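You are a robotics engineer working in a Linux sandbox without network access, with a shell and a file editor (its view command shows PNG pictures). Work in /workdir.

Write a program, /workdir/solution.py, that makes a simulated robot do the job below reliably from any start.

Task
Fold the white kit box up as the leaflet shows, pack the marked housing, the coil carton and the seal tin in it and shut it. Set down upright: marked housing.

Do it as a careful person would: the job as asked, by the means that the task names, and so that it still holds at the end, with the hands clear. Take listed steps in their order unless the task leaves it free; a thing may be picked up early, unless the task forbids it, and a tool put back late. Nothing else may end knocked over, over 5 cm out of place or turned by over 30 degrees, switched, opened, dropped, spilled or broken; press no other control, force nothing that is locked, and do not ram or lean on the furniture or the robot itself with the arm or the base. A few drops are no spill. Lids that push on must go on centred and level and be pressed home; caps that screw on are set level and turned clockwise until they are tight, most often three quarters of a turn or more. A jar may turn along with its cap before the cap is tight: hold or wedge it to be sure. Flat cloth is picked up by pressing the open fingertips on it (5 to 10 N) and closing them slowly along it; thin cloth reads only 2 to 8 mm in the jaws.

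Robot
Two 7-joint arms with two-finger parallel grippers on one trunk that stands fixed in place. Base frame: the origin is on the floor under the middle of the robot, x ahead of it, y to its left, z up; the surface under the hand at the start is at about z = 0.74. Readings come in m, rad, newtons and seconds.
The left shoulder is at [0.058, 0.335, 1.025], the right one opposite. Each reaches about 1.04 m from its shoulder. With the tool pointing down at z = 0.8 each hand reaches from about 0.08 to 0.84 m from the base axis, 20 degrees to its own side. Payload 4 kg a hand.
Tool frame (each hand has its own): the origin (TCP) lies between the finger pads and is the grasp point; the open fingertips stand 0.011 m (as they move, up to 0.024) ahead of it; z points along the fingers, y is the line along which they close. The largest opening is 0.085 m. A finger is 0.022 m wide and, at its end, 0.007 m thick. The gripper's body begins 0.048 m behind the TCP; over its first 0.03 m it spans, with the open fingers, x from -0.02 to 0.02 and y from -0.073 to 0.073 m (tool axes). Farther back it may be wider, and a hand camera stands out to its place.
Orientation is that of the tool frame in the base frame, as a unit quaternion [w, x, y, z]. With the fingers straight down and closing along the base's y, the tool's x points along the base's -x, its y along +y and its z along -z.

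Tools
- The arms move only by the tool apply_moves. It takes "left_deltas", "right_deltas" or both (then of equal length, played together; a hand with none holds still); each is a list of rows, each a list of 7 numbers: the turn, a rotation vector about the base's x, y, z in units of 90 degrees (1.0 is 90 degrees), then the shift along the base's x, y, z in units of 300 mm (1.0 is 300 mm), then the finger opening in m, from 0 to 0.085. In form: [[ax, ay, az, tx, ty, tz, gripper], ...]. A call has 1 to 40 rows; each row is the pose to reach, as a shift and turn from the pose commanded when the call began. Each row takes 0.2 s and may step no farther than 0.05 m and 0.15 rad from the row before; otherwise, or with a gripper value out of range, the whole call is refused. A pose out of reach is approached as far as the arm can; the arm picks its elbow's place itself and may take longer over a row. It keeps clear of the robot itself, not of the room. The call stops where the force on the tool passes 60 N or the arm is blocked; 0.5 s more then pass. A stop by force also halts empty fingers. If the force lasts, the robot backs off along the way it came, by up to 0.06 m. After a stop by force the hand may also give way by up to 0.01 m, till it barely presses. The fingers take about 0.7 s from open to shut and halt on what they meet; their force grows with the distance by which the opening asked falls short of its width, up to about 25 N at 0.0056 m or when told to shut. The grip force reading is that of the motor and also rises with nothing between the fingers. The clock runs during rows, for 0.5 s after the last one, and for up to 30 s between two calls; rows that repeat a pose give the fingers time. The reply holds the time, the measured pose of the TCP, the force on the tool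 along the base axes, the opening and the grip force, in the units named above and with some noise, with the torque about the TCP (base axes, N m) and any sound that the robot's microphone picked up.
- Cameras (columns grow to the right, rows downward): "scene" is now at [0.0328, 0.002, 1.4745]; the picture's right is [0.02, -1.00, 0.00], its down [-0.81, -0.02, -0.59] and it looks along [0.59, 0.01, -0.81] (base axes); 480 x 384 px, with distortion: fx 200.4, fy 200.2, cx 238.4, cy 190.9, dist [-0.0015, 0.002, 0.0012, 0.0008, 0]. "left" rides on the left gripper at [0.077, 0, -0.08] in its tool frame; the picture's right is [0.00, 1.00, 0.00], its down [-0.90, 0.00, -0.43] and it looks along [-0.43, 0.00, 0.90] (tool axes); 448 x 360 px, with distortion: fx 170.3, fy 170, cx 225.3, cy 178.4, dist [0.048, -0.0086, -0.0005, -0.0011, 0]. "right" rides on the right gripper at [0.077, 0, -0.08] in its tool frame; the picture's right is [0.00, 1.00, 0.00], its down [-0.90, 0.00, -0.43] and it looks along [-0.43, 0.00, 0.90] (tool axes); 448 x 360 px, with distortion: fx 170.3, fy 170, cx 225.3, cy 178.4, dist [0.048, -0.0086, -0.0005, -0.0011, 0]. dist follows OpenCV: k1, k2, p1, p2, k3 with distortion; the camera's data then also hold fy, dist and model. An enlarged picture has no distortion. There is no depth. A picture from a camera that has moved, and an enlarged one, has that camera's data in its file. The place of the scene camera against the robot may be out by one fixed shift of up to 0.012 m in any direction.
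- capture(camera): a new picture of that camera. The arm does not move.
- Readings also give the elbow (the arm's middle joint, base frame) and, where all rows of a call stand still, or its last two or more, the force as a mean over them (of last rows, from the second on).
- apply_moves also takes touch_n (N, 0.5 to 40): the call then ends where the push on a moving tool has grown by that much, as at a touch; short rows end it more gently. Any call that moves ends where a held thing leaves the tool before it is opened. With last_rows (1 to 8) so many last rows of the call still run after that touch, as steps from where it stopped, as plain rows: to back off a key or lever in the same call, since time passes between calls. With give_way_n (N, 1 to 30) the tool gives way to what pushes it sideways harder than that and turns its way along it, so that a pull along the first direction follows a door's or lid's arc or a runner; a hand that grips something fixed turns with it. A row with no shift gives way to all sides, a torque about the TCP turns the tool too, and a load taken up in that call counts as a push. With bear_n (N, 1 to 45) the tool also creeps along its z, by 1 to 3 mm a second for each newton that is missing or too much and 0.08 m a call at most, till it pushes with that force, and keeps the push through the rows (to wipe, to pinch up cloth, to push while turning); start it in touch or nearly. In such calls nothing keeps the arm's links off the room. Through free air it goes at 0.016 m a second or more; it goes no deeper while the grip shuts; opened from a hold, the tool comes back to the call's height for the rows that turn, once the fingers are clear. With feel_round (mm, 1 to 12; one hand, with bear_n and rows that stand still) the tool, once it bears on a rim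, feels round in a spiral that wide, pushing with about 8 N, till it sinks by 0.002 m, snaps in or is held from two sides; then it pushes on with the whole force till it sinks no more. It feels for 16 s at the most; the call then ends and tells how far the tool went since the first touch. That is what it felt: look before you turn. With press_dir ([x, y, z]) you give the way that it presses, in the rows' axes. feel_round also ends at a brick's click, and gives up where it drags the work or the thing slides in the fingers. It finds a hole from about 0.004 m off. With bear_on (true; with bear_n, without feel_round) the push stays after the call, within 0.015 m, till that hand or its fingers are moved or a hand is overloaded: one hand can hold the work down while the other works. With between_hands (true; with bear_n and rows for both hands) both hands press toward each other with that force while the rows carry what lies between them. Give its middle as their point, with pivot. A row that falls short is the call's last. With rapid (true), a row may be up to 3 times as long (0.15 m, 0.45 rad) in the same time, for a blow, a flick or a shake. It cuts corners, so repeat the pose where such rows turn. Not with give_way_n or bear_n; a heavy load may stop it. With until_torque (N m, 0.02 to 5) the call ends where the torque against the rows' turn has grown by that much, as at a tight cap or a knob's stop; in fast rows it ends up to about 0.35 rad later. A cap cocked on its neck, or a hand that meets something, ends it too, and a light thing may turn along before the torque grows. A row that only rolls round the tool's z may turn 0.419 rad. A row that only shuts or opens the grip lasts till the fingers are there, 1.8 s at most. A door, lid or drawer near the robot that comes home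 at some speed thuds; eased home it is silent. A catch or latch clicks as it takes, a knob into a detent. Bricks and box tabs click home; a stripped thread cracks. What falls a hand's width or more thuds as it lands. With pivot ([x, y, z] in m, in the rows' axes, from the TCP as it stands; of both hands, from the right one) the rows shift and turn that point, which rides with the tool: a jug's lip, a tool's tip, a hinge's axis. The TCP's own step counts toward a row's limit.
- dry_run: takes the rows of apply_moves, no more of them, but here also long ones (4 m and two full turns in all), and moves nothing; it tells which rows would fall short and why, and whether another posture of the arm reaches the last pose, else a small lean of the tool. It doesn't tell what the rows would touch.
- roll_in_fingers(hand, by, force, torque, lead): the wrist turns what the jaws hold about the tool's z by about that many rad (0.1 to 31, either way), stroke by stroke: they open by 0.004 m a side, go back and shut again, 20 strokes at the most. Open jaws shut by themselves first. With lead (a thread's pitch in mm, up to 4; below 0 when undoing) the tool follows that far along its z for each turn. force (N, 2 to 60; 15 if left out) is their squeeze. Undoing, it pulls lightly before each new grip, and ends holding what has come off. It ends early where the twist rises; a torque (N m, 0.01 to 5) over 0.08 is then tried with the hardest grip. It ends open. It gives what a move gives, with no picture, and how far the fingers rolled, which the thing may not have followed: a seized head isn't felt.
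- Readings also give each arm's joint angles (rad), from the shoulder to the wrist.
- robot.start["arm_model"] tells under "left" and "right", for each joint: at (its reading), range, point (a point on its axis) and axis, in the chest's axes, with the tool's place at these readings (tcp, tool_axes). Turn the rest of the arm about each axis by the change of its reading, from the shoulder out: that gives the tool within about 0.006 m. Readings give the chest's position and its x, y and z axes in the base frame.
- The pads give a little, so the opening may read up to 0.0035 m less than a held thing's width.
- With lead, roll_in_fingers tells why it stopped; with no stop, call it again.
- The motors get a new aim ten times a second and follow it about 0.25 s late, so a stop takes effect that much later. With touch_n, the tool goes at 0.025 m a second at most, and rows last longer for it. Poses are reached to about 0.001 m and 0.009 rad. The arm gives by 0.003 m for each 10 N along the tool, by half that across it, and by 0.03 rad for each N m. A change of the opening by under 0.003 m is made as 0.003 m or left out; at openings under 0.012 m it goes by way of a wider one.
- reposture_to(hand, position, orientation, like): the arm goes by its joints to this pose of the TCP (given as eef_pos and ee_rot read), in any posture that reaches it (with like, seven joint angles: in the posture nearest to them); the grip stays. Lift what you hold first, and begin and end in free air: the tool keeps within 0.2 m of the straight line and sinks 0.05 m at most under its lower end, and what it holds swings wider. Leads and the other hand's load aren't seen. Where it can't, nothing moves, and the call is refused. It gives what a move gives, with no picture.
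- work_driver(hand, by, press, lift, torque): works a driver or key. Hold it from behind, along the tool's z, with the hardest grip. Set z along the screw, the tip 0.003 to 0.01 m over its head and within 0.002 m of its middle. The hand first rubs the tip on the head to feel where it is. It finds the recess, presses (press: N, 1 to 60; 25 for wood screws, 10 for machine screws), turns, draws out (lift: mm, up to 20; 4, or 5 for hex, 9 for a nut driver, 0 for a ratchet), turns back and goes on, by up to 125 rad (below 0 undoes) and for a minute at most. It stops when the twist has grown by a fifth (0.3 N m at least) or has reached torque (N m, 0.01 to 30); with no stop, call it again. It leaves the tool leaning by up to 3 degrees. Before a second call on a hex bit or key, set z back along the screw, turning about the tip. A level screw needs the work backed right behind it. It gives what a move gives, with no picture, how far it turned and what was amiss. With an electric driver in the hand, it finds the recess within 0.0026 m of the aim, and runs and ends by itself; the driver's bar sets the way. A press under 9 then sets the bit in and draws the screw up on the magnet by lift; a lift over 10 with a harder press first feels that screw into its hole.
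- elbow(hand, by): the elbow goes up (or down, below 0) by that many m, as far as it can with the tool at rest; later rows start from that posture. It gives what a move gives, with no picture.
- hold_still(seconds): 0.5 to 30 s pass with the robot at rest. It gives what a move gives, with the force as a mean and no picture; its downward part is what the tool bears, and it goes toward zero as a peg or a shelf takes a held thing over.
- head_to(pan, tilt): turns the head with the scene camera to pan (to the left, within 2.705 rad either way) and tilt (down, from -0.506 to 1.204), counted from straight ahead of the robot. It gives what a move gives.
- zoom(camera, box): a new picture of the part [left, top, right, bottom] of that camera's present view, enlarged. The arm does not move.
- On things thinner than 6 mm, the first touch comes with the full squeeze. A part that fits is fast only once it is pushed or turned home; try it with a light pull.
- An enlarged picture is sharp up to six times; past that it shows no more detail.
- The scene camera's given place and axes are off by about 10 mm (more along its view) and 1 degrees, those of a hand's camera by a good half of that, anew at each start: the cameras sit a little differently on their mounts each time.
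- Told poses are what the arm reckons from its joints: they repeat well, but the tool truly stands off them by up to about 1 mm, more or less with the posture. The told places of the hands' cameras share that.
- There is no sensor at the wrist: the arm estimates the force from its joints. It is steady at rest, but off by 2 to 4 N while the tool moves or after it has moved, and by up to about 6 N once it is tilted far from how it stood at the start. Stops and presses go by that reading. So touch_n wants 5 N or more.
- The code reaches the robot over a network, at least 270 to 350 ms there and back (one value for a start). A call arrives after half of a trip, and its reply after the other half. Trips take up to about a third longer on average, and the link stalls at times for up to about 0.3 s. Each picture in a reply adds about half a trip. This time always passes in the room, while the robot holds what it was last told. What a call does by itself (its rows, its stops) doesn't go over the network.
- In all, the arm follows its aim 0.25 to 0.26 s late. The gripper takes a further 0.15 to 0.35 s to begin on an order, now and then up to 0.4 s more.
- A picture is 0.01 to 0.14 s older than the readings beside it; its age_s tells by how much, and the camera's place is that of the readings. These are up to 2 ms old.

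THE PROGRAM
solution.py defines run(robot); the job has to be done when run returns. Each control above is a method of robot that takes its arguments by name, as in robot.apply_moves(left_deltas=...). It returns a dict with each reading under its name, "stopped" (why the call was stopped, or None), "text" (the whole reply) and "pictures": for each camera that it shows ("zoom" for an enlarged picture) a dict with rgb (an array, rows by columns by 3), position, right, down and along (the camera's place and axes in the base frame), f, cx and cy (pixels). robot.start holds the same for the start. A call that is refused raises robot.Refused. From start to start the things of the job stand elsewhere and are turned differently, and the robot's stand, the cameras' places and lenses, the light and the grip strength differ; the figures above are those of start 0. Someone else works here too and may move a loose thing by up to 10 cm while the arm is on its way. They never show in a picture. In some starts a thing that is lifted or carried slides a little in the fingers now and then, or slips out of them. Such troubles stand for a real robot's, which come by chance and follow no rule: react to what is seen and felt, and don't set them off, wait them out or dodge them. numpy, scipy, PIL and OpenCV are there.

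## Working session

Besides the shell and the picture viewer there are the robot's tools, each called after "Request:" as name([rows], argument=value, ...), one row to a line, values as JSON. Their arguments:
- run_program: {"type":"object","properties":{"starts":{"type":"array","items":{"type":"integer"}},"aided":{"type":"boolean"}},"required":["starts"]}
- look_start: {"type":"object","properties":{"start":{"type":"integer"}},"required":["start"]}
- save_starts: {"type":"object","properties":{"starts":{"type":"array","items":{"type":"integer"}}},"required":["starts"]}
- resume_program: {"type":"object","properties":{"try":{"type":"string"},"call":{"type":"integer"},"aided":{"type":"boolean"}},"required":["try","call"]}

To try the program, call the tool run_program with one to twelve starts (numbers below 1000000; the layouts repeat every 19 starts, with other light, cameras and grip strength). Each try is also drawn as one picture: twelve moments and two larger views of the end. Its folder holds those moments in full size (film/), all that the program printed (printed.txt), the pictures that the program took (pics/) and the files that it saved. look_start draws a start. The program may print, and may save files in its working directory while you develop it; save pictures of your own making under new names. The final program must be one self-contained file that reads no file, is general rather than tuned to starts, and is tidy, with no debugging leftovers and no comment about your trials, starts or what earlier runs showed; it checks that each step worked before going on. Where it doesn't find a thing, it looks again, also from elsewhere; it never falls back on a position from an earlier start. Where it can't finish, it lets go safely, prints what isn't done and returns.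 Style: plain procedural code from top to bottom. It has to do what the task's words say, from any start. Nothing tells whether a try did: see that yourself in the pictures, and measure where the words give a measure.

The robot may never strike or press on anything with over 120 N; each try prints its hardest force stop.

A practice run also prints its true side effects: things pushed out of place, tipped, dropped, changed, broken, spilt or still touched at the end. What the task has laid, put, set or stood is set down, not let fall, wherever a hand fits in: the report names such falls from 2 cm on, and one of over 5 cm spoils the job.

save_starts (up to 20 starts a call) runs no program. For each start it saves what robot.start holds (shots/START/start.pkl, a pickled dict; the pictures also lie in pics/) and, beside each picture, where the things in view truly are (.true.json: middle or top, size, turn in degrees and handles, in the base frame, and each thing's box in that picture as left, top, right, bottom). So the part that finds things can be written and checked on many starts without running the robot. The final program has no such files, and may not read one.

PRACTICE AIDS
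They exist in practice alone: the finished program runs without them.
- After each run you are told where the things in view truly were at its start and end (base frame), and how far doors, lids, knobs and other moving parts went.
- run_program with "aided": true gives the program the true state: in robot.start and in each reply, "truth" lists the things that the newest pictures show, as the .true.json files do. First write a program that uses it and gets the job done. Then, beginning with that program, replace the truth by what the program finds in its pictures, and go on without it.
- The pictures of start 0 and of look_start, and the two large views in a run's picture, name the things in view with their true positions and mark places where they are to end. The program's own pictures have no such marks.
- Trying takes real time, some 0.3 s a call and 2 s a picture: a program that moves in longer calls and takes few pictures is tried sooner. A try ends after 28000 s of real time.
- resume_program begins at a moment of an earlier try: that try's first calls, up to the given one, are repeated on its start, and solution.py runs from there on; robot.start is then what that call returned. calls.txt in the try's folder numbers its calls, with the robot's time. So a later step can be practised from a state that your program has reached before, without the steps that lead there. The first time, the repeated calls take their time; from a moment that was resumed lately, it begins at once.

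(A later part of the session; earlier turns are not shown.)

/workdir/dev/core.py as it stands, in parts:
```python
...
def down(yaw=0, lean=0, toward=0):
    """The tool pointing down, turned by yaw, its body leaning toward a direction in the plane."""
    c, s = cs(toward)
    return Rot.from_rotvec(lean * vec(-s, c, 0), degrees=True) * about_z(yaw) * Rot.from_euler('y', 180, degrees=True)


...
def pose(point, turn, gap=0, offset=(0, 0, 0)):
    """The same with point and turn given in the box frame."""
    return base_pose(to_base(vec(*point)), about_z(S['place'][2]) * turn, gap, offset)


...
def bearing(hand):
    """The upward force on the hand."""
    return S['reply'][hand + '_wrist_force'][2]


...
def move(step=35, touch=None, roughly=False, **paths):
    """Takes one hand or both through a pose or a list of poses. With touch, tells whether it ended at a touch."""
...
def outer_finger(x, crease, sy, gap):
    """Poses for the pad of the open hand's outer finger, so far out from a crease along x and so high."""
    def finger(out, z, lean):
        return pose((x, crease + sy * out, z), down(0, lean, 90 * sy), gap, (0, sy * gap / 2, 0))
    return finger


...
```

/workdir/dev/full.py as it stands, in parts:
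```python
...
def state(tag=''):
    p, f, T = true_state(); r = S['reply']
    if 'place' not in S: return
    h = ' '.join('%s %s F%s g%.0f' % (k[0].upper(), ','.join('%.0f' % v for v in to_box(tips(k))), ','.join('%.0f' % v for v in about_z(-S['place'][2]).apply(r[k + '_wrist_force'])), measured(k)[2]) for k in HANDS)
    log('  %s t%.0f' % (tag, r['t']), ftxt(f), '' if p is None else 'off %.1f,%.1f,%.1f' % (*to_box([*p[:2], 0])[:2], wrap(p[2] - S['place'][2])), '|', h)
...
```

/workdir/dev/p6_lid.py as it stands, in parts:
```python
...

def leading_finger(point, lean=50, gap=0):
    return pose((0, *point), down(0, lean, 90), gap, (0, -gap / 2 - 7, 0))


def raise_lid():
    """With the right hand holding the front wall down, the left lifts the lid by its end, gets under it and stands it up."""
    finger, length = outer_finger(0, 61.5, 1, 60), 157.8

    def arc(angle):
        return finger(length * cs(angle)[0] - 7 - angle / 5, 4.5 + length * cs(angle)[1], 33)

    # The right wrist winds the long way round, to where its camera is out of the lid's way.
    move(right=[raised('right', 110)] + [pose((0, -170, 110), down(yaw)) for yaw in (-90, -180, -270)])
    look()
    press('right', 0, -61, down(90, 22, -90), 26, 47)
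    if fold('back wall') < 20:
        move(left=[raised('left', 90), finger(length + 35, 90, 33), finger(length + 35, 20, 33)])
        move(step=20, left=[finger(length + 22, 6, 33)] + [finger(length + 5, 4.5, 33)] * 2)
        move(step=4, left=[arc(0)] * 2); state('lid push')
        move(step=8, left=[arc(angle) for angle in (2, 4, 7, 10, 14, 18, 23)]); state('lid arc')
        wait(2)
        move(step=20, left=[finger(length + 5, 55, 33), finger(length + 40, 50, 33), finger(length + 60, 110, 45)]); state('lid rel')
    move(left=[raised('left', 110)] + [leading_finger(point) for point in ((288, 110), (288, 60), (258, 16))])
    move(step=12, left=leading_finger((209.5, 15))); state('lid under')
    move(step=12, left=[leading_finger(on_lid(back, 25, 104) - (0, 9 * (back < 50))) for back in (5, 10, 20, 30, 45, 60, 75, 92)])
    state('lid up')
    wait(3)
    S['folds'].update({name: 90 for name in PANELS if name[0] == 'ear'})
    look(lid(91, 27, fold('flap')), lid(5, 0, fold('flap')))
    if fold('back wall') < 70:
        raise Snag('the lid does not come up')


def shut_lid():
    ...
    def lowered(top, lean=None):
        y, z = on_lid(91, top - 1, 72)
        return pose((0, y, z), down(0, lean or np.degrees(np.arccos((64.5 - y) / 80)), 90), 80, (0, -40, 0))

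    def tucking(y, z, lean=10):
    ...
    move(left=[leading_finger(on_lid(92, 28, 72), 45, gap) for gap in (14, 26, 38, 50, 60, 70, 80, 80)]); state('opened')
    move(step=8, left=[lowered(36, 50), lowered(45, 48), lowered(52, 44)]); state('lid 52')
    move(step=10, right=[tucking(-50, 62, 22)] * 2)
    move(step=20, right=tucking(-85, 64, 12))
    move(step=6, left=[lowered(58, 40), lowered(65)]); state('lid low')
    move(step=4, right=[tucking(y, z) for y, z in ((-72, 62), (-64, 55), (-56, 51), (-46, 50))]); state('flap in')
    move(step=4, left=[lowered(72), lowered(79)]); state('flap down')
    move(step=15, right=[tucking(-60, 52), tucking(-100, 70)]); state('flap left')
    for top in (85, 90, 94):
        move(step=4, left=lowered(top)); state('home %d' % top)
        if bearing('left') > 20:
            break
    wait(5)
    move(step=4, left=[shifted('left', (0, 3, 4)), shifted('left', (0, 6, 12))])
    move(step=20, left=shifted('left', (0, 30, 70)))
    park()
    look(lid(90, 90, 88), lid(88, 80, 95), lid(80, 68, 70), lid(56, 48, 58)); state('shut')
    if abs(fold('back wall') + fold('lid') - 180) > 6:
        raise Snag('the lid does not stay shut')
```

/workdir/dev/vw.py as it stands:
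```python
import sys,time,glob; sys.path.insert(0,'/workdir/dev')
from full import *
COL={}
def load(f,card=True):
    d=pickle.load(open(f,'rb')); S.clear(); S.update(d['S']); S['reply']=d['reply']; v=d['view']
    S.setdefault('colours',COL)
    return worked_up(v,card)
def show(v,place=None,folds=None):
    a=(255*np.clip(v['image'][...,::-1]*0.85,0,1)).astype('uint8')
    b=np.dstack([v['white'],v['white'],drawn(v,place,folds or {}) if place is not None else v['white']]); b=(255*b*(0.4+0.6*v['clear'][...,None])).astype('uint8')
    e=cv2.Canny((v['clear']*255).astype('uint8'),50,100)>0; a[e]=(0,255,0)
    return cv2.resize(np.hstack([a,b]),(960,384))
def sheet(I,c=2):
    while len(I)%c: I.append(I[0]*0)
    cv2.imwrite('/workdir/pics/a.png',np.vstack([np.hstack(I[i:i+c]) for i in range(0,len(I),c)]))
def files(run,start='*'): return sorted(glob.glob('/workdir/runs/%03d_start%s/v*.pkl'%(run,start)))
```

View /workdir/runs/047_start59/film.png

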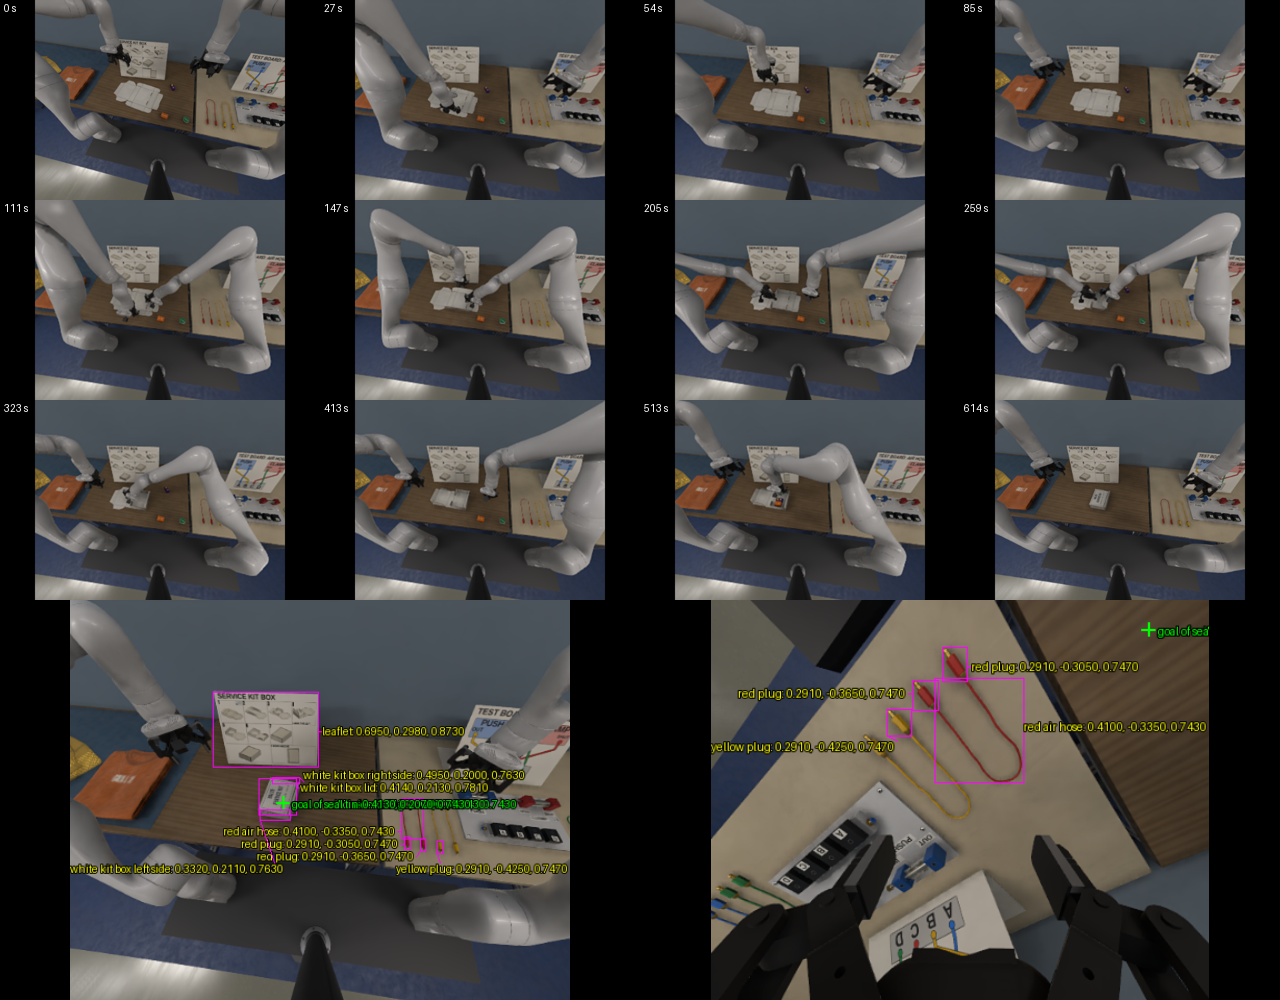

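```bash
cd /workdir; sed -n '/PACK THE M/,$p' runs/047_start39/log.txt | cut -c1-200 | head -24; echo; sed -n '/PACK THE M/,$p' runs/047_start53/log.txt | sed -E 's/ (LFe|RFe|LBe|RBe|Ls|Rs)=[-0-9]+//g' | cut -c1-200
```

```text
PACK THE MARKED HOUSING
  sight ousing t467 err [ 0.4 -1.2  0.6] box [ 169.8 -205.8   15.8] yaw -127 tilt=0 g85.0 F0 fz-2 tipz 75.5
  sight ousing t473 err [-0.5 -4.   0.3] box [ 169.8 -205.8   15.8] yaw -127 tilt=0 g85.0 F0 fz-2 tipz 75.9
SNAG pack the marked housing the fingers come down on something
  look v47 moved 1.3 q0.93 s1.00 err -1.4,-0.7,-0.1
  sight ousing t489 err [ 0.2 -1.1  0.4] box [ 170.5 -202.5   15.8] yaw -127 tilt=0 g85.0 F0 fz-1 tipz 74.1
  sight ousing t495 err [-0.8 -3.9  0.5] box [ 170.5 -202.5   15.8] yaw -127 tilt=0 g85.0 F0 fz-2 tipz 74.9
SNAG pack the marked housing the fingers come down on something
  look v52 moved 1.6 q0.93 s1.00 err -1.4,-0.7,-0.1
  sight ousing t512 err [ 0.6 -1.1  1.1] box [ 170.3 -202.6   15.8] yaw -127 tilt=0 g85.0 F0 fz-1 tipz 75.6
  sight ousing t517 err [-0.7 -3.8  0.3] box [ 170.3 -202.6   15.8] yaw -127 tilt=0 g85.0 F0 fz-0 tipz 75.0
SNAG pack the marked housing the fingers come down on something
  look v57 moved 1.3 q0.93 s1.00 err -1.4,-0.7,-0.1
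  sight ousing t534 err [ 0.3 -1.4  0.8] box [ 170.5 -202.5   15.8] yaw -127 tilt=0 g85.0 F0 fz-4 tipz 75.9
  sight ousing t540 err [-0.9 -4.   0.2] box [ 170.5 -202.5   15.8] yaw -127 tilt=0 g85.0 F0 fz-1 tipz 75.4
SNAG pack the marked housing the fingers come down on something
  look v62 moved 1.6 q0.93 s1.00 err -1.3,-0.7,-0.1
  sight ousing t556 err [ 0.5 -1.   1.1] box [ 170.6 -202.5   15.8] yaw -127 tilt=0 g85.0 F0 fz-2 tipz 73.9
  sight ousing t562 err [-0.7 -3.7  0.5] box [ 170.6 -202.5   15.8] yaw -127 tilt=0 g85.0 F0 fz0 tipz 74.2
SNAG pack the marked housing the fingers come down on something
end t572 cpu 22

PACK THE MARKED HOUSING
  sight ousing t410 err [ 0.4 -0.5  1.5] box [  90.4 -324.2   16. ] yaw 177 tilt=0 g84.8 F0 fz-0 tipz 73.3
  sight ousing t412 err [ 0.8 -1.8  0.8] box [  90.4 -324.2   16. ] yaw 177 tilt=0 g84.8 F0 fz0 tipz 73.6
  grip ousing t421 in tool [-0.1  0.7 12.5] box [  90.5 -325.2   16. ] yaw 178 tilt=0 g28.0 F24 fz-1 tipz 5.9
   STOP stopped in row 4 (right hand): the held thing left the tool; the comma
  lift ousing t424 in tool [ 0.9 -0.5 66.5] box [  90.6 -326.2   16. ] yaw 163 tilt=0 g16.0 F0 fz-1 tipz 59.4
SNAG pack the marked housing the marked housing is not in the fingers
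  look v44 moved 1.9 q0.79 s1.00 err -1.8,-1.2,-0.5
  sight ousing t433 err [ 0.7 -2.2 -0.1] box [  90.2 -323.4   16. ] yaw 162 tilt=0 g85.0 F0 fz-0 tipz 76.1
  sight ousing t436 err [ 0.3 -2.2  0.4] box [  90.2 -323.4   16. ] yaw 162 tilt=0 g85.0 F0 fz-1 tipz 75.0
  grip ousing t444 in tool [ 0.1  0.6 14.1] box [  90.2 -324.4   16. ] yaw 163 tilt=0 g28.0 F24 fz-0 tipz 7.5
  lift ousing t446 in tool [ 0.7  0.1 14.4] box [  90.3 -325.4   68. ] yaw 163 tilt=0 g28.0 F24 fz-2 tipz 59.8
  look v48 moved 0.2 q0.86 s0.82 err -1.6,-1.1,-0.4
  carried ousing t451 in tool [ 1.   0.1 14.1] box [-6.1  4.1 68. ] yaw 91 tilt=0 g28.0 F23 fz-2 tipz 59.5
  down ousing t455 in tool [ 0.3  0.1 13.9] box [-6.   3.1 19. ] yaw 91 tilt=0 g28.0 F24 fz2 tipz 10.3
  released ousing t458 in tool [-0.2 -0.3 78.7] box [-6.   3.1 19. ] yaw 91 tilt=0 g34.4 F0 fz-1 tipz 75.7
  cap 0.10514153668399769
  look v50 moved 0.1 q0.78 s1.00 err -1.6,-1.0,-0.4
  packed [-9.7  6.2]
PACK THE COIL CARTON
  sight carton t469 err [ 0.1 -0.7  1. ] box [ -71.2 -277.5   15. ] yaw -94 tilt=0 g85.0 F0 fz-1 tipz 75.8
  sight carton t473 err [ 0.6 -1.8  0.3] box [ -71.2 -277.5   15. ] yaw -94 tilt=0 g85.0 F0 fz-0 tipz 76.0
  grip carton t481 in tool [ 0.3  0.4 17.5] box [ -71.1 -278.5   15. ] yaw -94 tilt=0 g49.9 F24 fz-0 tipz 12.7
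  lift carton t483 in tool [ 0.8  0.6 17.4] box [ -71.1 -278.5   68. ] yaw -94 tilt=0 g49.9 F24 fz-2 tipz 65.6
  look v55 moved 0.3 q0.93 s0.67 err -1.6,-1.4,-0.4
  carried carton t488 in tool [ 0.6  1.2 17.6] box [-46.4   4.9  67. ] yaw -90 tilt=0 g49.9 F24 fz-1 tipz 64.8
  down carton t491 in tool [ 0.5  0.6 17.6] box [-46.4   4.9  18. ] yaw -90 tilt=0 g49.9 F24 fz-0 tipz 15.8
  released carton t495 in tool [ 2.   0.2 75.6] box [-47.4   4.8  18. ] yaw -90 tilt=0 g56.3 F0 fz-0 tipz 75.1
  look v56 moved 0.4 q0.93 s1.00 err -1.4,-1.0,-0.3
  packed [-43.4   6.2]
PACK THE SEAL TIN
  sight al tin t505 err [ 1.1 -1.4 44.8] box [ 215.4 -192.3   10. ] yaw 139 tilt=0 g85.0 F0 fz1 tipz 75.5
  sight al tin t507 err [  1.4  -1.3 -38.6] box [ 215.4 -192.3   10. ] yaw 139 tilt=0 g85.0 F0 fz1 tipz 75.1
  grip al tin t515 in tool [ 0.   0.3 19. ] box [ 216.5 -193.2   10. ] yaw 139 tilt=0 g47.7 F24 fz0 tipz 8.8
  lift al tin t517 in tool [ 0.6  0.8 18.5] box [ 215.5 -193.3   62. ] yaw 139 tilt=0 g47.7 F24 fz-1 tipz 60.4
  look v61 moved 0.4 q0.93 s0.76 err -1.7,-1.2,-0.4
  carried al tin t522 in tool [ 1.   0.  18.2] box [38.1  3.2 62. ] yaw 121 tilt=0 g47.7 F24 fz-0 tipz 60.2
  down al tin t525 in tool [ 0.8  0.3 18.8] box [39.   4.3 13. ] yaw 121 tilt=0 g47.7 F24 fz0 tipz 11.7
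  released al tin t529 in tool [11.  -1.9 80.1] box [39.   4.3 13. ] yaw 121 tilt=0 g54.4 F0 fz-2 tipz 75.2
  look v62 moved 0.3 q0.93 s1.00 err -1.5,-1.1,-0.3
  packed [46.7  7.6]
SHUT THE LID
  look v64 moved 0.0 q0.93 s1.00 err -1.4,-1.1,-0.3
  look v65 moved 0.1 q0.91 s0.87 err -1.4,-0.9,-0.5
  press f0 0 k 1.8 t550 F=91 T=92 I=87 off -1.4,-0.9,-0.5 | L -141,294,251 F2,-0,0 g85 R 0,-60,47 F-5,-7,24 g0
  lid push t556 F=91 T=92 I=87 Lid=1 Fl=56 Lw=99 Rw=100 off -0.8,-0.4,-0.4 | L -0,192,21 F-1,4,1 g62 R 0,-60,47 F-4,-6,23 g0
  lid arc t560 F=91 T=92 I=87 Lid=13 Fl=55 Lw=99 Rw=100 off -0.6,-0.4,-0.3 | L -0,170,83 F-0,-0,0 g60 R 1,-59,47 F-4,-6,23 g0
  lid rel t565 F=91 T=92 I=87 B=5 Fl=54 off -0.6,-0.4,-0.3 | L -0,258,132 F-1,-2,1 g60 R 1,-59,47 F-4,-6,23 g0
  lid under t569 F=91 T=92 I=87 Lid=3 Fl=56 Lw=99 Rw=100 off -0.6,-0.4,-0.3 | L -1,214,10 F-1,1,1 g0 R 1,-59,47 F-3,-5,22 g0
  lid up t575 F=91 T=92 I=87 Lid=27 Fl=54 Lw=99 Rw=100 off -0.4,-0.1,-0.1 | L 0,19,133 F-0,1,1 g0 R 2,-59,47 F-3,-5,22 g0
  look v66 moved 1.8 q0.89 s0.72 err -0.9,-0.9,-0.5 B=93(?) Lid=25(27) Fl=56(54)
  opened t584 F=91 T=92 I=87 B=91 Lid=29 Lw=99 Rw=100 off -0.7,-1.0,-0.5 | L -0,59,75 F-0,-1,4 g80 R 0,-60,47 F-2,-4,22 g0
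  lid 52 t585 F=91 T=92 I=87 B=91 Lid=51 Fl=54 Rw=100 off -0.7,-1.0,-0.5 | L -0,34,63 F-1,-0,2 g80 R 1,-60,47 F-2,-5,22 g0
  lid low t590 F=89 T=92 I=87 B=91 Lid=64 Fl=54 Lw=99 Rw=100 off -0.7,-1.7,-0.5 | L -0,30,56 F1,1,4 g80 R 0,-95,62 F1,-0,-1 g0
  flap in t594 F=90 T=92 I=87 B=84 Lid=68 Fl=94 Rw=100 off -0.7,-1.7,-0.5 | L -0,30,59 F1,2,8 g82 R 0,-60,48 F-0,-7,1 g0
   STOP stopped in row 4 (left hand): the held thing left the tool; the comman
  flap down t597 F=89 T=92 I=87 B=86 Lid=80 Fl=104 Rw=100 off -0.7,-1.4,-0.5 | L 0,27,48 F-1,1,6 g83 R 0,-58,48 F1,-5,0 g0
  flap left t599 F=89 T=92 I=87 B=86 Lid=81 Fl=92 Lw=98 Rw=100 off -0.7,-1.4,-0.5 | L 0,28,46 F0,1,4 g82 R -0,-110,68 F0,-0,-1 g0
  home 85 t600 F=89 T=92 I=87 B=87 Lid=88 Fl=90 Lw=98 Rw=100 off -0.7,-1.4,-0.5 | L 0,27,39 F0,1,3 g82 R 0,-110,68 F0,-0,-1 g0
  home 90 t601 F=89 T=92 I=88 B=87 Lid=93 Fl=86 Lw=98 Rw=100 off -0.7,-1.4,-0.5 | L 0,26,33 F1,0,2 g80 R 0,-110,68 F0,-0,-1 g0
  home 94 t602 F=89 T=92 I=88 B=87 Lid=95 Fl=84 Lw=98 Rw=100 off -0.7,-1.6,-0.5 | L 0,26,29 F-0,-2,3 g81 R 0,-110,68 F0,-1,-1 g0
  look v67 moved 0.6 q0.91 s1.00 err -1.2,-1.3,-0.3 B=90(87) Lid=92(96) Fl=96(?)
  shut t621 B=87 Lid=96 Lw=98 Rw=100 off -1.2,-1.3,-0.3 | L -141,293,251 F3,-0,0 g85 R -64,-532,251 F1,-0,0 g85
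end t621 cpu 23
```

```bash
cd /workdir; sed -n '/SHUT THE LID/,$p' runs/047_start47/log.txt | sed -E 's/ (LFe|RFe|LBe|RBe|Ls|Rs)=[-0-9]+//g' | cut -c1-260 | head -14; grep -n "plan" runs/047_start47/log.txt; grep -B8 SNAG runs/047_start56/log.txt | sed -E 's/ (LFe|RFe|LBe|RBe|Ls|Rs)=[-0-9]+//g' | cut -c1-200; for s in 39 47 53 56 59 61; do echo $s $(grep -E "^  open t" runs/047_start$s/log.txt | grep -oE " (T|I)=[0-9]+") $(grep -c "^  push" runs/047_start$s/log.txt) $(grep -E "^  arc t" runs/047_start$s/log.txt | sed -E 's/.* ((Ls|Rs|Fl|Lw|Rw)=[0-9]+) .*/\1/'); done; cat dev/w11.py
python3 - <<'E'
import sys; sys.path.insert(0,'/workdir/dev')
from vw import *
fs=files(47,39); I=[]
for f in fs[-12:]:
    d=pickle.load(open(f,'rb'))
    if d['view']['name']=='right': I.append(d['view']['rgb'][...,::-1])
cv2.imwrite('/workdir/pics/a.png',np.hstack(I[:2]))
E
```

```text
SHUT THE LID
  look v60 moved 0.3 q0.89 s0.95 err -0.3,-2.2,0.0
  look v61 moved 0.2 q0.89 s0.84 err -0.6,-2.0,-0.1
  press f0 1 k 1.7 t580 F=91 T=92 I=87 off -0.6,-2.0,-0.1 | L -81,181,250 F1,2,1 g85 R -1,-59,47 F-8,-6,24 g0
  lid push t588 F=91 T=92 I=87 Fl=62 Lw=99 Rw=98 off -0.3,-1.6,0.1 | L 0,193,22 F-1,8,-0 g61 R -0,-59,47 F-7,-6,24 g0
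  lid arc t591 F=91 T=92 I=87 Lid=23 Fl=66 Lw=99 Rw=98 off -0.3,-1.6,0.1 | L 0,175,84 F-1,7,5 g61 R -0,-59,47 F-7,-5,24 g0
  lid rel t596 F=91 T=92 I=87 Fl=52 off -0.0,-1.5,0.0 | L -0,258,131 F1,-0,1 g60 R -0,-59,47 F-7,-5,24 g0
   KEY left hand out of reach, approached as far as the arm can row 3 (row 3: joint 6, 7 at its end (1 is at the shoulder); short by 0.025 m and 0.052 rad)
   KEY left hand out of reach, approached as far as the arm can row 1 (row 1: joint 6, 7 at its end (1 is at the shoulder); short by 0.018 m and 0.017 rad)
   KEY left hand out of reach, approached as far as the arm can row 1 (row 1: joint 6, 7 at its end (1 is at the shoulder); short by 0.017 m and 0.017 rad)
   KEY left hand out of reach, approached as far as the arm can row 1 (row 1: joint 6, 7 at its end (1 is at the shoulder); short by 0.016 m and 0.017 rad)
   KEY left hand out of reach, approached as far as the arm can row 1 (row 1: joint 6, 7 at its end (1 is at the shoulder); short by 0.032 m and 0.035 rad)
SNAG shut the lid the left hand does not reach
   KEY left hand out of reach, approached as far as the arm can row 1 (row 1: joint 6, 7 at its end (1 is at the shoulder); short by 0.007 m and 0.0 rad)
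3:plan [456.8 259.8 -13.6] [445.2 251.4 -13.6 450.  250.    0. ] 740.0
4:plan [452.5 251.1  -2.6] [454.7 250.1  -2.6 450.  250.    0. ] 740.0858948907961
  push t321 T=93 I=86 off -1.3,-0.1,-1.1 | L -121,184,1 F-16,1,9 g0 R 3,127,5 F4,-5,19 g0
  arc t323 T=93 I=86 off -0.7,-0.0,-1.9 | L -101,183,23 F1,-0,-1 g0 R 5,126,5 F5,-5,18 g0
  look v33 moved 1.3 q0.91 s0.53 err -1.6,-1.1,-0.4 Lw=-0(0)
  push t332 T=93 I=86 off -2.3,-0.8,-1.1 | L -122,183,1 F-17,1,12 g0 R 1,126,5 F6,-4,18 g0
  arc t334 T=93 I=86 Lw=4 off -3.1,-1.6,-2.5 | L -101,182,23 F1,0,-0 g0 R 3,125,5 F7,-3,19 g0
  look v34 moved 2.0 q0.91 s0.54 err -1.2,-1.2,-0.6 Lw=4(4)
  over t341 T=93 I=86 Lw=4 off -1.4,-0.6,-2.3 | L -64,183,8 F2,-1,-1 g0 R 4,127,5 F5,-5,19 g0
  look v35 moved 0.3 q0.93 s0.71 err -1.9,-0.9,-0.7 Lw=2(4)
SNAG raise the wings a panel of the box does not stay up
39 T=94 I=86 6 Ls=5 Rs=43 Lw=5 Lw=59 Rw=50 Rw=98
47 T=94 I=87 6 Ls=8 Rs=46 Rs=90 Lw=39 Rw=45 Rw=98
53 T=92 I=88 5 Ls=34 Rs=44 Lw=34 Rw=43 Rw=100
56 T=93 I=88 7 Ls=35 Rs=45 Rs=90 Lw=4 Lw=44 Rw=58 Rw=98
59 T=95 I=86 6 Ls=4 Ls=41 Rs=45 Lw=37 Rw=46 Rw=99
61 T=91 I=90 5 Ls=36 Rs=45 Lw=38 Rw=48 Rw=98
import sys; sys.path.insert(0,'/workdir/dev')
from vw import *
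np.set_printoptions(precision=2)
for st in sys.argv[2:]:
    print('==',st); last=None
    for f in files(int(sys.argv[1]),st):
        d=pickle.load(open(f,'rb')); S['reply']=r=d['reply']
        j=vec(*r['right_joint angles'])
        if last is not None and np.abs(j-last).max()<0.1: continue
        last=j; p,q,g=measured('right'); y=q.apply([0,1,0]); yaw=np.degrees(np.arctan2(y[1],y[0]))-90
        print('t%.0f'%r['t'],p.round(),'yaw %.0f az %.0f'%(yaw,azimuth(p)),j,(1000*vec(*r['right_elbow'])).round())
```

View /workdir/pics/a.png

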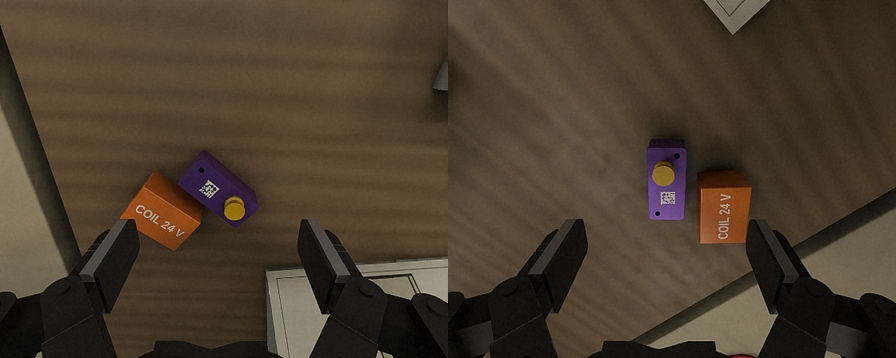

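```bash
cd /workdir; python3 dev/mk.py "
log([ (j['range']) for j in robot.start['arm_model']['left']['joints']] if 'joints' in robot.start['arm_model']['left'] else str(robot.start['arm_model']['left'])[:900])
get_ready()
finger = outer_finger(0, 61.5, 1, 60)
for lean in (50, 45, 40):
  for x in (380, 430, 480, 530):
    out = []
    for y in (120, 160, 190, 220, 250, 280):
        S['place'] = vec(x, y, -6)
        P = [finger(192, 90, 33), finger(192, 20, 33), finger(150, 5, 33), finger(218, 110, min(45, lean))] + [leading_finger(p, lean) for p in ((288, 110), (288, 60), (258, 16), (209, 15))]
        rows = cut_into_rows({'left': P}, 60)['left']
        r = S['robot'].r.dry_run(left_deltas=as_deltas('left', rows[:40]))
        m = re.findall(r'short by ([0-9.]+) m', r['text'])
        out.append('%d:%s' % (y, max(map(float, m)) if m else '-'))
        if m and lean == 50 and x == 480 and y == 280: log(r['text'][:500])
    log(lean, x, *out)
"
```

```text
(no output)
```

Request:
run_program(starts=[47])

```text
start 47: the program ran to its end; ended at 49 s after 76 calls; force stops 0; side effects: none; picture: runs/048_start47/film.png
truly, at the start (base frame, m): white kit box middle [0.458, 0.259, 0.741], turned -13.0 degrees; marked housing middle [0.495, -0.148, 0.756], turned -162.0 degrees; white kit box inside top [0.458, 0.261, 0.743], turned -13.0 degrees; coil carton middle [0.524, -0.039, 0.755], turned 77.0 degrees; seal tin middle [0.377, 0.044, 0.75], turned -128.0 degrees; white kit box lid middle [0.494, 0.416, 0.741], turned to -0.0 degrees (shut 90.0, open 0.0); white kit box back wall middle [0.476, 0.34, 0.741], turned to -0.0 degrees (shut 90.0, open 0.0); white kit box right lid wing middle [0.585, 0.398, 0.741], turned to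 0.0 degrees (shut 90.0, open 0.0); white kit box right back ear middle [0.576, 0.317, 0.741], turned to 0.0 degrees (shut 90.0, open 0.0); white kit box lid flap middle [0.51, 0.488, 0.741], turned to 0.0 degrees (shut 90.0, open 0.0); white kit box left lid wing middle [0.404, 0.44, 0.741], turned to 0.0 degrees (shut 90.0, open 0.0); white kit box left back ear middle [0.376, 0.363, 0.741], turned to 0.0 degrees (shut 90.0, open 0.0); red air hose middle [0.46, -0.335, 0.743]; white kit box right side middle [0.558, 0.236, 0.741], turned to 0.0 degrees (shut 90.0, open 0.0); white kit box left side middle [0.357, 0.282, 0.741], turned to 0.0 degrees (shut 90.0, open 0.0); red plug middle [0.341, -0.305, 0.747], turned -90.0 degrees
truly, at the end (base frame, m): white kit box middle [0.458, 0.259, 0.741], turned -13.0 degrees; marked housing middle [0.495, -0.148, 0.756], turned -162.0 degrees; white kit box inside top [0.458, 0.261, 0.743], turned -13.0 degrees; coil carton middle [0.524, -0.039, 0.755], turned 77.0 degrees; seal tin middle [0.377, 0.044, 0.75], turned -128.0 degrees; white kit box left lid wing middle [0.404, 0.44, 0.741], turned to 0.0 degrees (shut 90.0, open 0.0); red plug middle [0.341, -0.365, 0.747], turned -90.0 degrees; yellow plug middle [0.341, -0.425, 0.747], turned -90.0 degrees; red air hose middle [0.46, -0.335, 0.743]; red plug middle [0.341, -0.305, 0.747], turned -90.0 degrees; white kit box left back ear middle [0.376, 0.363, 0.741], turned to 0.0 degrees (shut 90.0, open 0.0); white kit box lid middle [0.494, 0.416, 0.741], turned to -0.0 degrees (shut 90.0, open 0.0); white kit box lid flap middle [0.51, 0.488, 0.741], turned to 0.0 degrees (shut 90.0, open 0.0); white kit box back wall middle [0.476, 0.34, 0.741], turned to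 -0.0 degrees (shut 90.0, open 0.0); white kit box left side middle [0.357, 0.282, 0.741], turned to 0.0 degrees (shut 90.0, open 0.0); white kit box right lid wing middle [0.585, 0.398, 0.741], turned to 0.0 degrees (shut 90.0, open 0.0)
truly, parts that move: white kit box lid turns from 90 (shut) to 0 (open) degrees: -0 at the start, -0 to -0 on the way, -0 at the end; white kit box back wall turns from 90 (shut) to 0 (open) degrees: -0 at the start, -0 to -0 on the way, -0 at the end; white kit box right lid wing turns from 90 (shut) to 0 (open) degrees: 0 at the start, 0 to 0 on the way, 0 at the end; white kit box right back ear turns from 90 (shut) to 0 (open) degrees: 0 at the start, 0 to 0 on the way, 0 at the end; white kit box lid flap turns from 90 (shut) to 0 (open) degrees: 0 at the start, 0 to 0 on the way, 0 at the end; white kit box left lid wing turns from 90 (shut) to 0 (open) degrees: 0 at the start, 0 to 0 on the way, 0 at the end; white kit box left back ear turns from 90 (shut) to 0 (open) degrees: 0 at the start, 0 to 0 on the way, 0 at the end; white kit box right side turns from 90 (shut) to 0 (open) degrees: 0 at the start, 0 to 0 on the way, 0 at the end
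```

```bash
cd /workdir; cat runs/048_start47/log.txt | cut -c1-600
```

```text
{'at': [0.30264, 0.35395, 0.59271, 1.51407, -0.20036, 1.33448, -2.83319], 'range': [[-3.05433, 3.05433], [-2.19911, 2.19911], [-3.05433, 3.05433], [0.03491, 2.53073], [-3.05433, 3.05433], [-2.04204, 2.04204], [-3.05433, 3.05433]], 'point': [[0.06, 0.33, -0.1284], [0.0616, 0.3351, 0.0], [0.1331, 0.3195, 0.1973], [0.2043, 0.2917, 0.3934], [0.3991, 0.3472, 0.3434], [0.4972, 0.3783, 0.3187], [0.4973, 0.3781, 0.1512]], 'axis': [[0.0, 0.0, -1.0], [0.298, 0.9546, 0.0], [0.3309, -0.1033, 0.938], [-0.253, 0.9479, 0.1936], [0.9264, 0.2951, -0.2339], [-0.3034, 0.9529, 0.0001], [0.0002, 0.0002, -1.0]], 's
50 380 120:- 160:- 190:- 220:- 250:0.01 280:0.019
50 430 120:- 160:- 190:- 220:- 250:0.005 280:0.031
left hand would fall short: row 15, 16, 17, 18 (row 15: joint 6, 7 at its end (1 is at the shoulder); short by 0.048 m and 0.087 rad; another posture of the arm reaches the last pose)
50 480 120:- 160:- 190:- 220:0.03 250:0.023 280:0.048
50 530 120:- 160:- 190:0.031 220:0.023 250:0.047 280:0.044
45 380 120:- 160:- 190:- 220:- 250:- 280:0.011
45 430 120:- 160:- 190:- 220:- 250:0.011 280:0.024
45 480 120:- 160:- 190:- 220:- 250:0.016 280:0.046
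45 530 120:- 160:- 190:- 220:0.015 250:0.046 280:0.044
40 380 120:- 160:- 190:- 220:- 250:- 280:0.025
40 430 120:- 160:- 190:- 220:- 250:- 280:0.012
40 480 120:- 160:- 190:- 220:- 250:0.05 280:0.033
40 530 120:- 160:- 190:- 220:0.05 250:0.032 280:0.022
end t19 cpu 1
```

```bash
cd /workdir; python3 - <<'E'
p='dev/p6_lid.py'; s=open(p).read()
s=s.replace("""def leading_finger(point, lean=50, gap=0):
    return pose((0, *point), down(0, lean, 90), gap, (0, -gap / 2 - 7, 0))
""","""def behind_lid(point, lean, gap, offset):
    \"\"\"The left hand's pose at a point (y, z) on the box's middle line, its wrist turned away from its stop.\"\"\"
    return pose((0, *point), down(180, lean, 90), gap, (0, -offset, 0))


def leading_finger(point, lean=50, gap=0):
    return behind_lid(point, lean, gap, -gap / 2 - 7)
""")
s=s.replace("""    finger, length = outer_finger(0, 61.5, 1, 60), 157.8

""","""    length = 157.8

    def finger(out, z, lean):
        return behind_lid((61.5 + out, z), lean, 60, 30)

""")
s=s.replace("""        return pose((0, y, z), down(0, lean or np.degrees(np.arccos((64.5 - y) / 80)), 90), 80, (0, -40, 0))
""","""        return behind_lid((y, z), lean or np.degrees(np.arccos((64.5 - y) / 80)), 80, -40)
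""")
s=s.replace("""    for top in (85, 90, 94):
        move(step=4, left=lowered(top)); state('home %d' % top)
        if bearing('left') > 20:
            break
""","""    move(step=4, left=[lowered(85), lowered(90)]); state('home')
""")
open(p,'w').write(s)
E
python3 dev/mk.py "
get_ready()
move(left=(S['left'][0], down(110), 85))
finger = lambda out, z, lean: behind_lid((61.5 + out, z), lean, 60, 30)
for yaw in (-8, 3):
  for x in (330, 380, 430, 480, 530, 570):
    out = []
    for y in (100, 160, 190, 220, 250, 280):
        S['place'] = vec(x, y, yaw)
        P = [finger(192, 90, 33), finger(192, 20, 33), finger(150, 5, 33), finger(218, 110, 45)] + [leading_finger(p) for p in ((288, 110), (288, 60), (258, 16), (209, 15), (100, 110), (19, 133))] + [behind_lid((-8, 44), 25, 80, -40)]
        rows = cut_into_rows({'left': P}, 60)['left']
        r = S['robot'].r.dry_run(left_deltas=as_deltas('left', rows[:40]))
        m = re.findall(r'short by ([0-9.]+) m', r['text'])
        out.append('%d:%s' % (y, max(map(float, m)) if m else '-'))
        if m and yaw == 3: log(len(rows), r['text'][:200])
    log(yaw, x, *out)
"
```

```text
(no output)
```

Request:
run_program(starts=[47], aided=true)

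```text
start 47: the program ran to its end; ended at 53 s after 77 calls; force stops 0; side effects: none; picture: runs/049_start47/film.png
truly, at the start (base frame, m): white kit box middle [0.458, 0.259, 0.741], turned -13.0 degrees; marked housing middle [0.495, -0.148, 0.756], turned -162.0 degrees; white kit box inside top [0.458, 0.261, 0.743], turned -13.0 degrees; coil carton middle [0.524, -0.039, 0.755], turned 77.0 degrees; seal tin middle [0.377, 0.044, 0.75], turned -128.0 degrees; white kit box lid middle [0.494, 0.416, 0.741], turned to -0.0 degrees (shut 90.0, open 0.0); white kit box back wall middle [0.476, 0.34, 0.741], turned to -0.0 degrees (shut 90.0, open 0.0); white kit box right lid wing middle [0.585, 0.398, 0.741], turned to 0.0 degrees (shut 90.0, open 0.0); white kit box right back ear middle [0.576, 0.317, 0.741], turned to 0.0 degrees (shut 90.0, open 0.0); white kit box lid flap middle [0.51, 0.488, 0.741], turned to 0.0 degrees (shut 90.0, open 0.0); white kit box left lid wing middle [0.404, 0.44, 0.741], turned to 0.0 degrees (shut 90.0, open 0.0); white kit box left back ear middle [0.376, 0.363, 0.741], turned to 0.0 degrees (shut 90.0, open 0.0); red air hose middle [0.46, -0.335, 0.743]; white kit box right side middle [0.558, 0.236, 0.741], turned to 0.0 degrees (shut 90.0, open 0.0); white kit box left side middle [0.357, 0.282, 0.741], turned to 0.0 degrees (shut 90.0, open 0.0); red plug middle [0.341, -0.305, 0.747], turned -90.0 degrees
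truly, at the end (base frame, m): white kit box middle [0.458, 0.259, 0.741], turned -13.0 degrees; marked housing middle [0.495, -0.148, 0.756], turned -162.0 degrees; white kit box inside top [0.458, 0.261, 0.743], turned -13.0 degrees; coil carton middle [0.524, -0.039, 0.755], turned 77.0 degrees; seal tin middle [0.377, 0.044, 0.75], turned -128.0 degrees; white kit box left lid wing middle [0.404, 0.44, 0.741], turned to 0.0 degrees (shut 90.0, open 0.0); red plug middle [0.341, -0.365, 0.747], turned -90.0 degrees; yellow plug middle [0.341, -0.425, 0.747], turned -90.0 degrees; red air hose middle [0.46, -0.335, 0.743]; red plug middle [0.341, -0.305, 0.747], turned -90.0 degrees; white kit box left back ear middle [0.376, 0.363, 0.741], turned to 0.0 degrees (shut 90.0, open 0.0); white kit box lid middle [0.494, 0.416, 0.741], turned to -0.0 degrees (shut 90.0, open 0.0); white kit box lid flap middle [0.51, 0.488, 0.741], turned to 0.0 degrees (shut 90.0, open 0.0); white kit box back wall middle [0.476, 0.34, 0.741], turned to -0.0 degrees (shut 90.0, open 0.0); white kit box left side middle [0.357, 0.282, 0.741], turned to 0.0 degrees (shut 90.0, open 0.0); white kit box right lid wing middle [0.585, 0.398, 0.741], turned to 0.0 degrees (shut 90.0, open 0.0)
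truly, parts that move: white kit box lid turns from 90 (shut) to 0 (open) degrees: -0 at the start, -0 to -0 on the way, -0 at the end; white kit box back wall turns from 90 (shut) to 0 (open) degrees: -0 at the start, -0 to -0 on the way, -0 at the end; white kit box right lid wing turns from 90 (shut) to 0 (open) degrees: 0 at the start, 0 to 0 on the way, 0 at the end; white kit box right back ear turns from 90 (shut) to 0 (open) degrees: 0 at the start, 0 to 0 on the way, 0 at the end; white kit box lid flap turns from 90 (shut) to 0 (open) degrees: 0 at the start, 0 to 0 on the way, 0 at the end; white kit box left lid wing turns from 90 (shut) to 0 (open) degrees: 0 at the start, 0 to 0 on the way, 0 at the end; white kit box left back ear turns from 90 (shut) to 0 (open) degrees: 0 at the start, 0 to 0 on the way, 0 at the end; white kit box right side turns from 90 (shut) to 0 (open) degrees: 0 at the start, 0 to 0 on the way, 0 at the end
```

```bash
cd /workdir; cat runs/049_start47/log.txt | cut -c1-250
```

```text
-8 330 100:- 160:- 190:- 220:- 250:- 280:-
-8 380 100:- 160:- 190:- 220:- 250:- 280:-
-8 430 100:- 160:- 190:- 220:- 250:- 280:-
-8 480 100:- 160:- 190:- 220:- 250:- 280:-
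-8 530 100:- 160:- 190:- 220:- 250:- 280:0.008
-8 570 100:- 160:- 190:- 220:- 250:0.018 280:0.041
3 330 100:- 160:- 190:- 220:- 250:- 280:-
3 380 100:- 160:- 190:- 220:- 250:- 280:-
3 430 100:- 160:- 190:- 220:- 250:- 280:-
3 480 100:- 160:- 190:- 220:- 250:- 280:-
3 530 100:- 160:- 190:- 220:- 250:- 280:-
3 570 100:- 160:- 190:- 220:- 250:- 280:-
end t24 cpu 1
```

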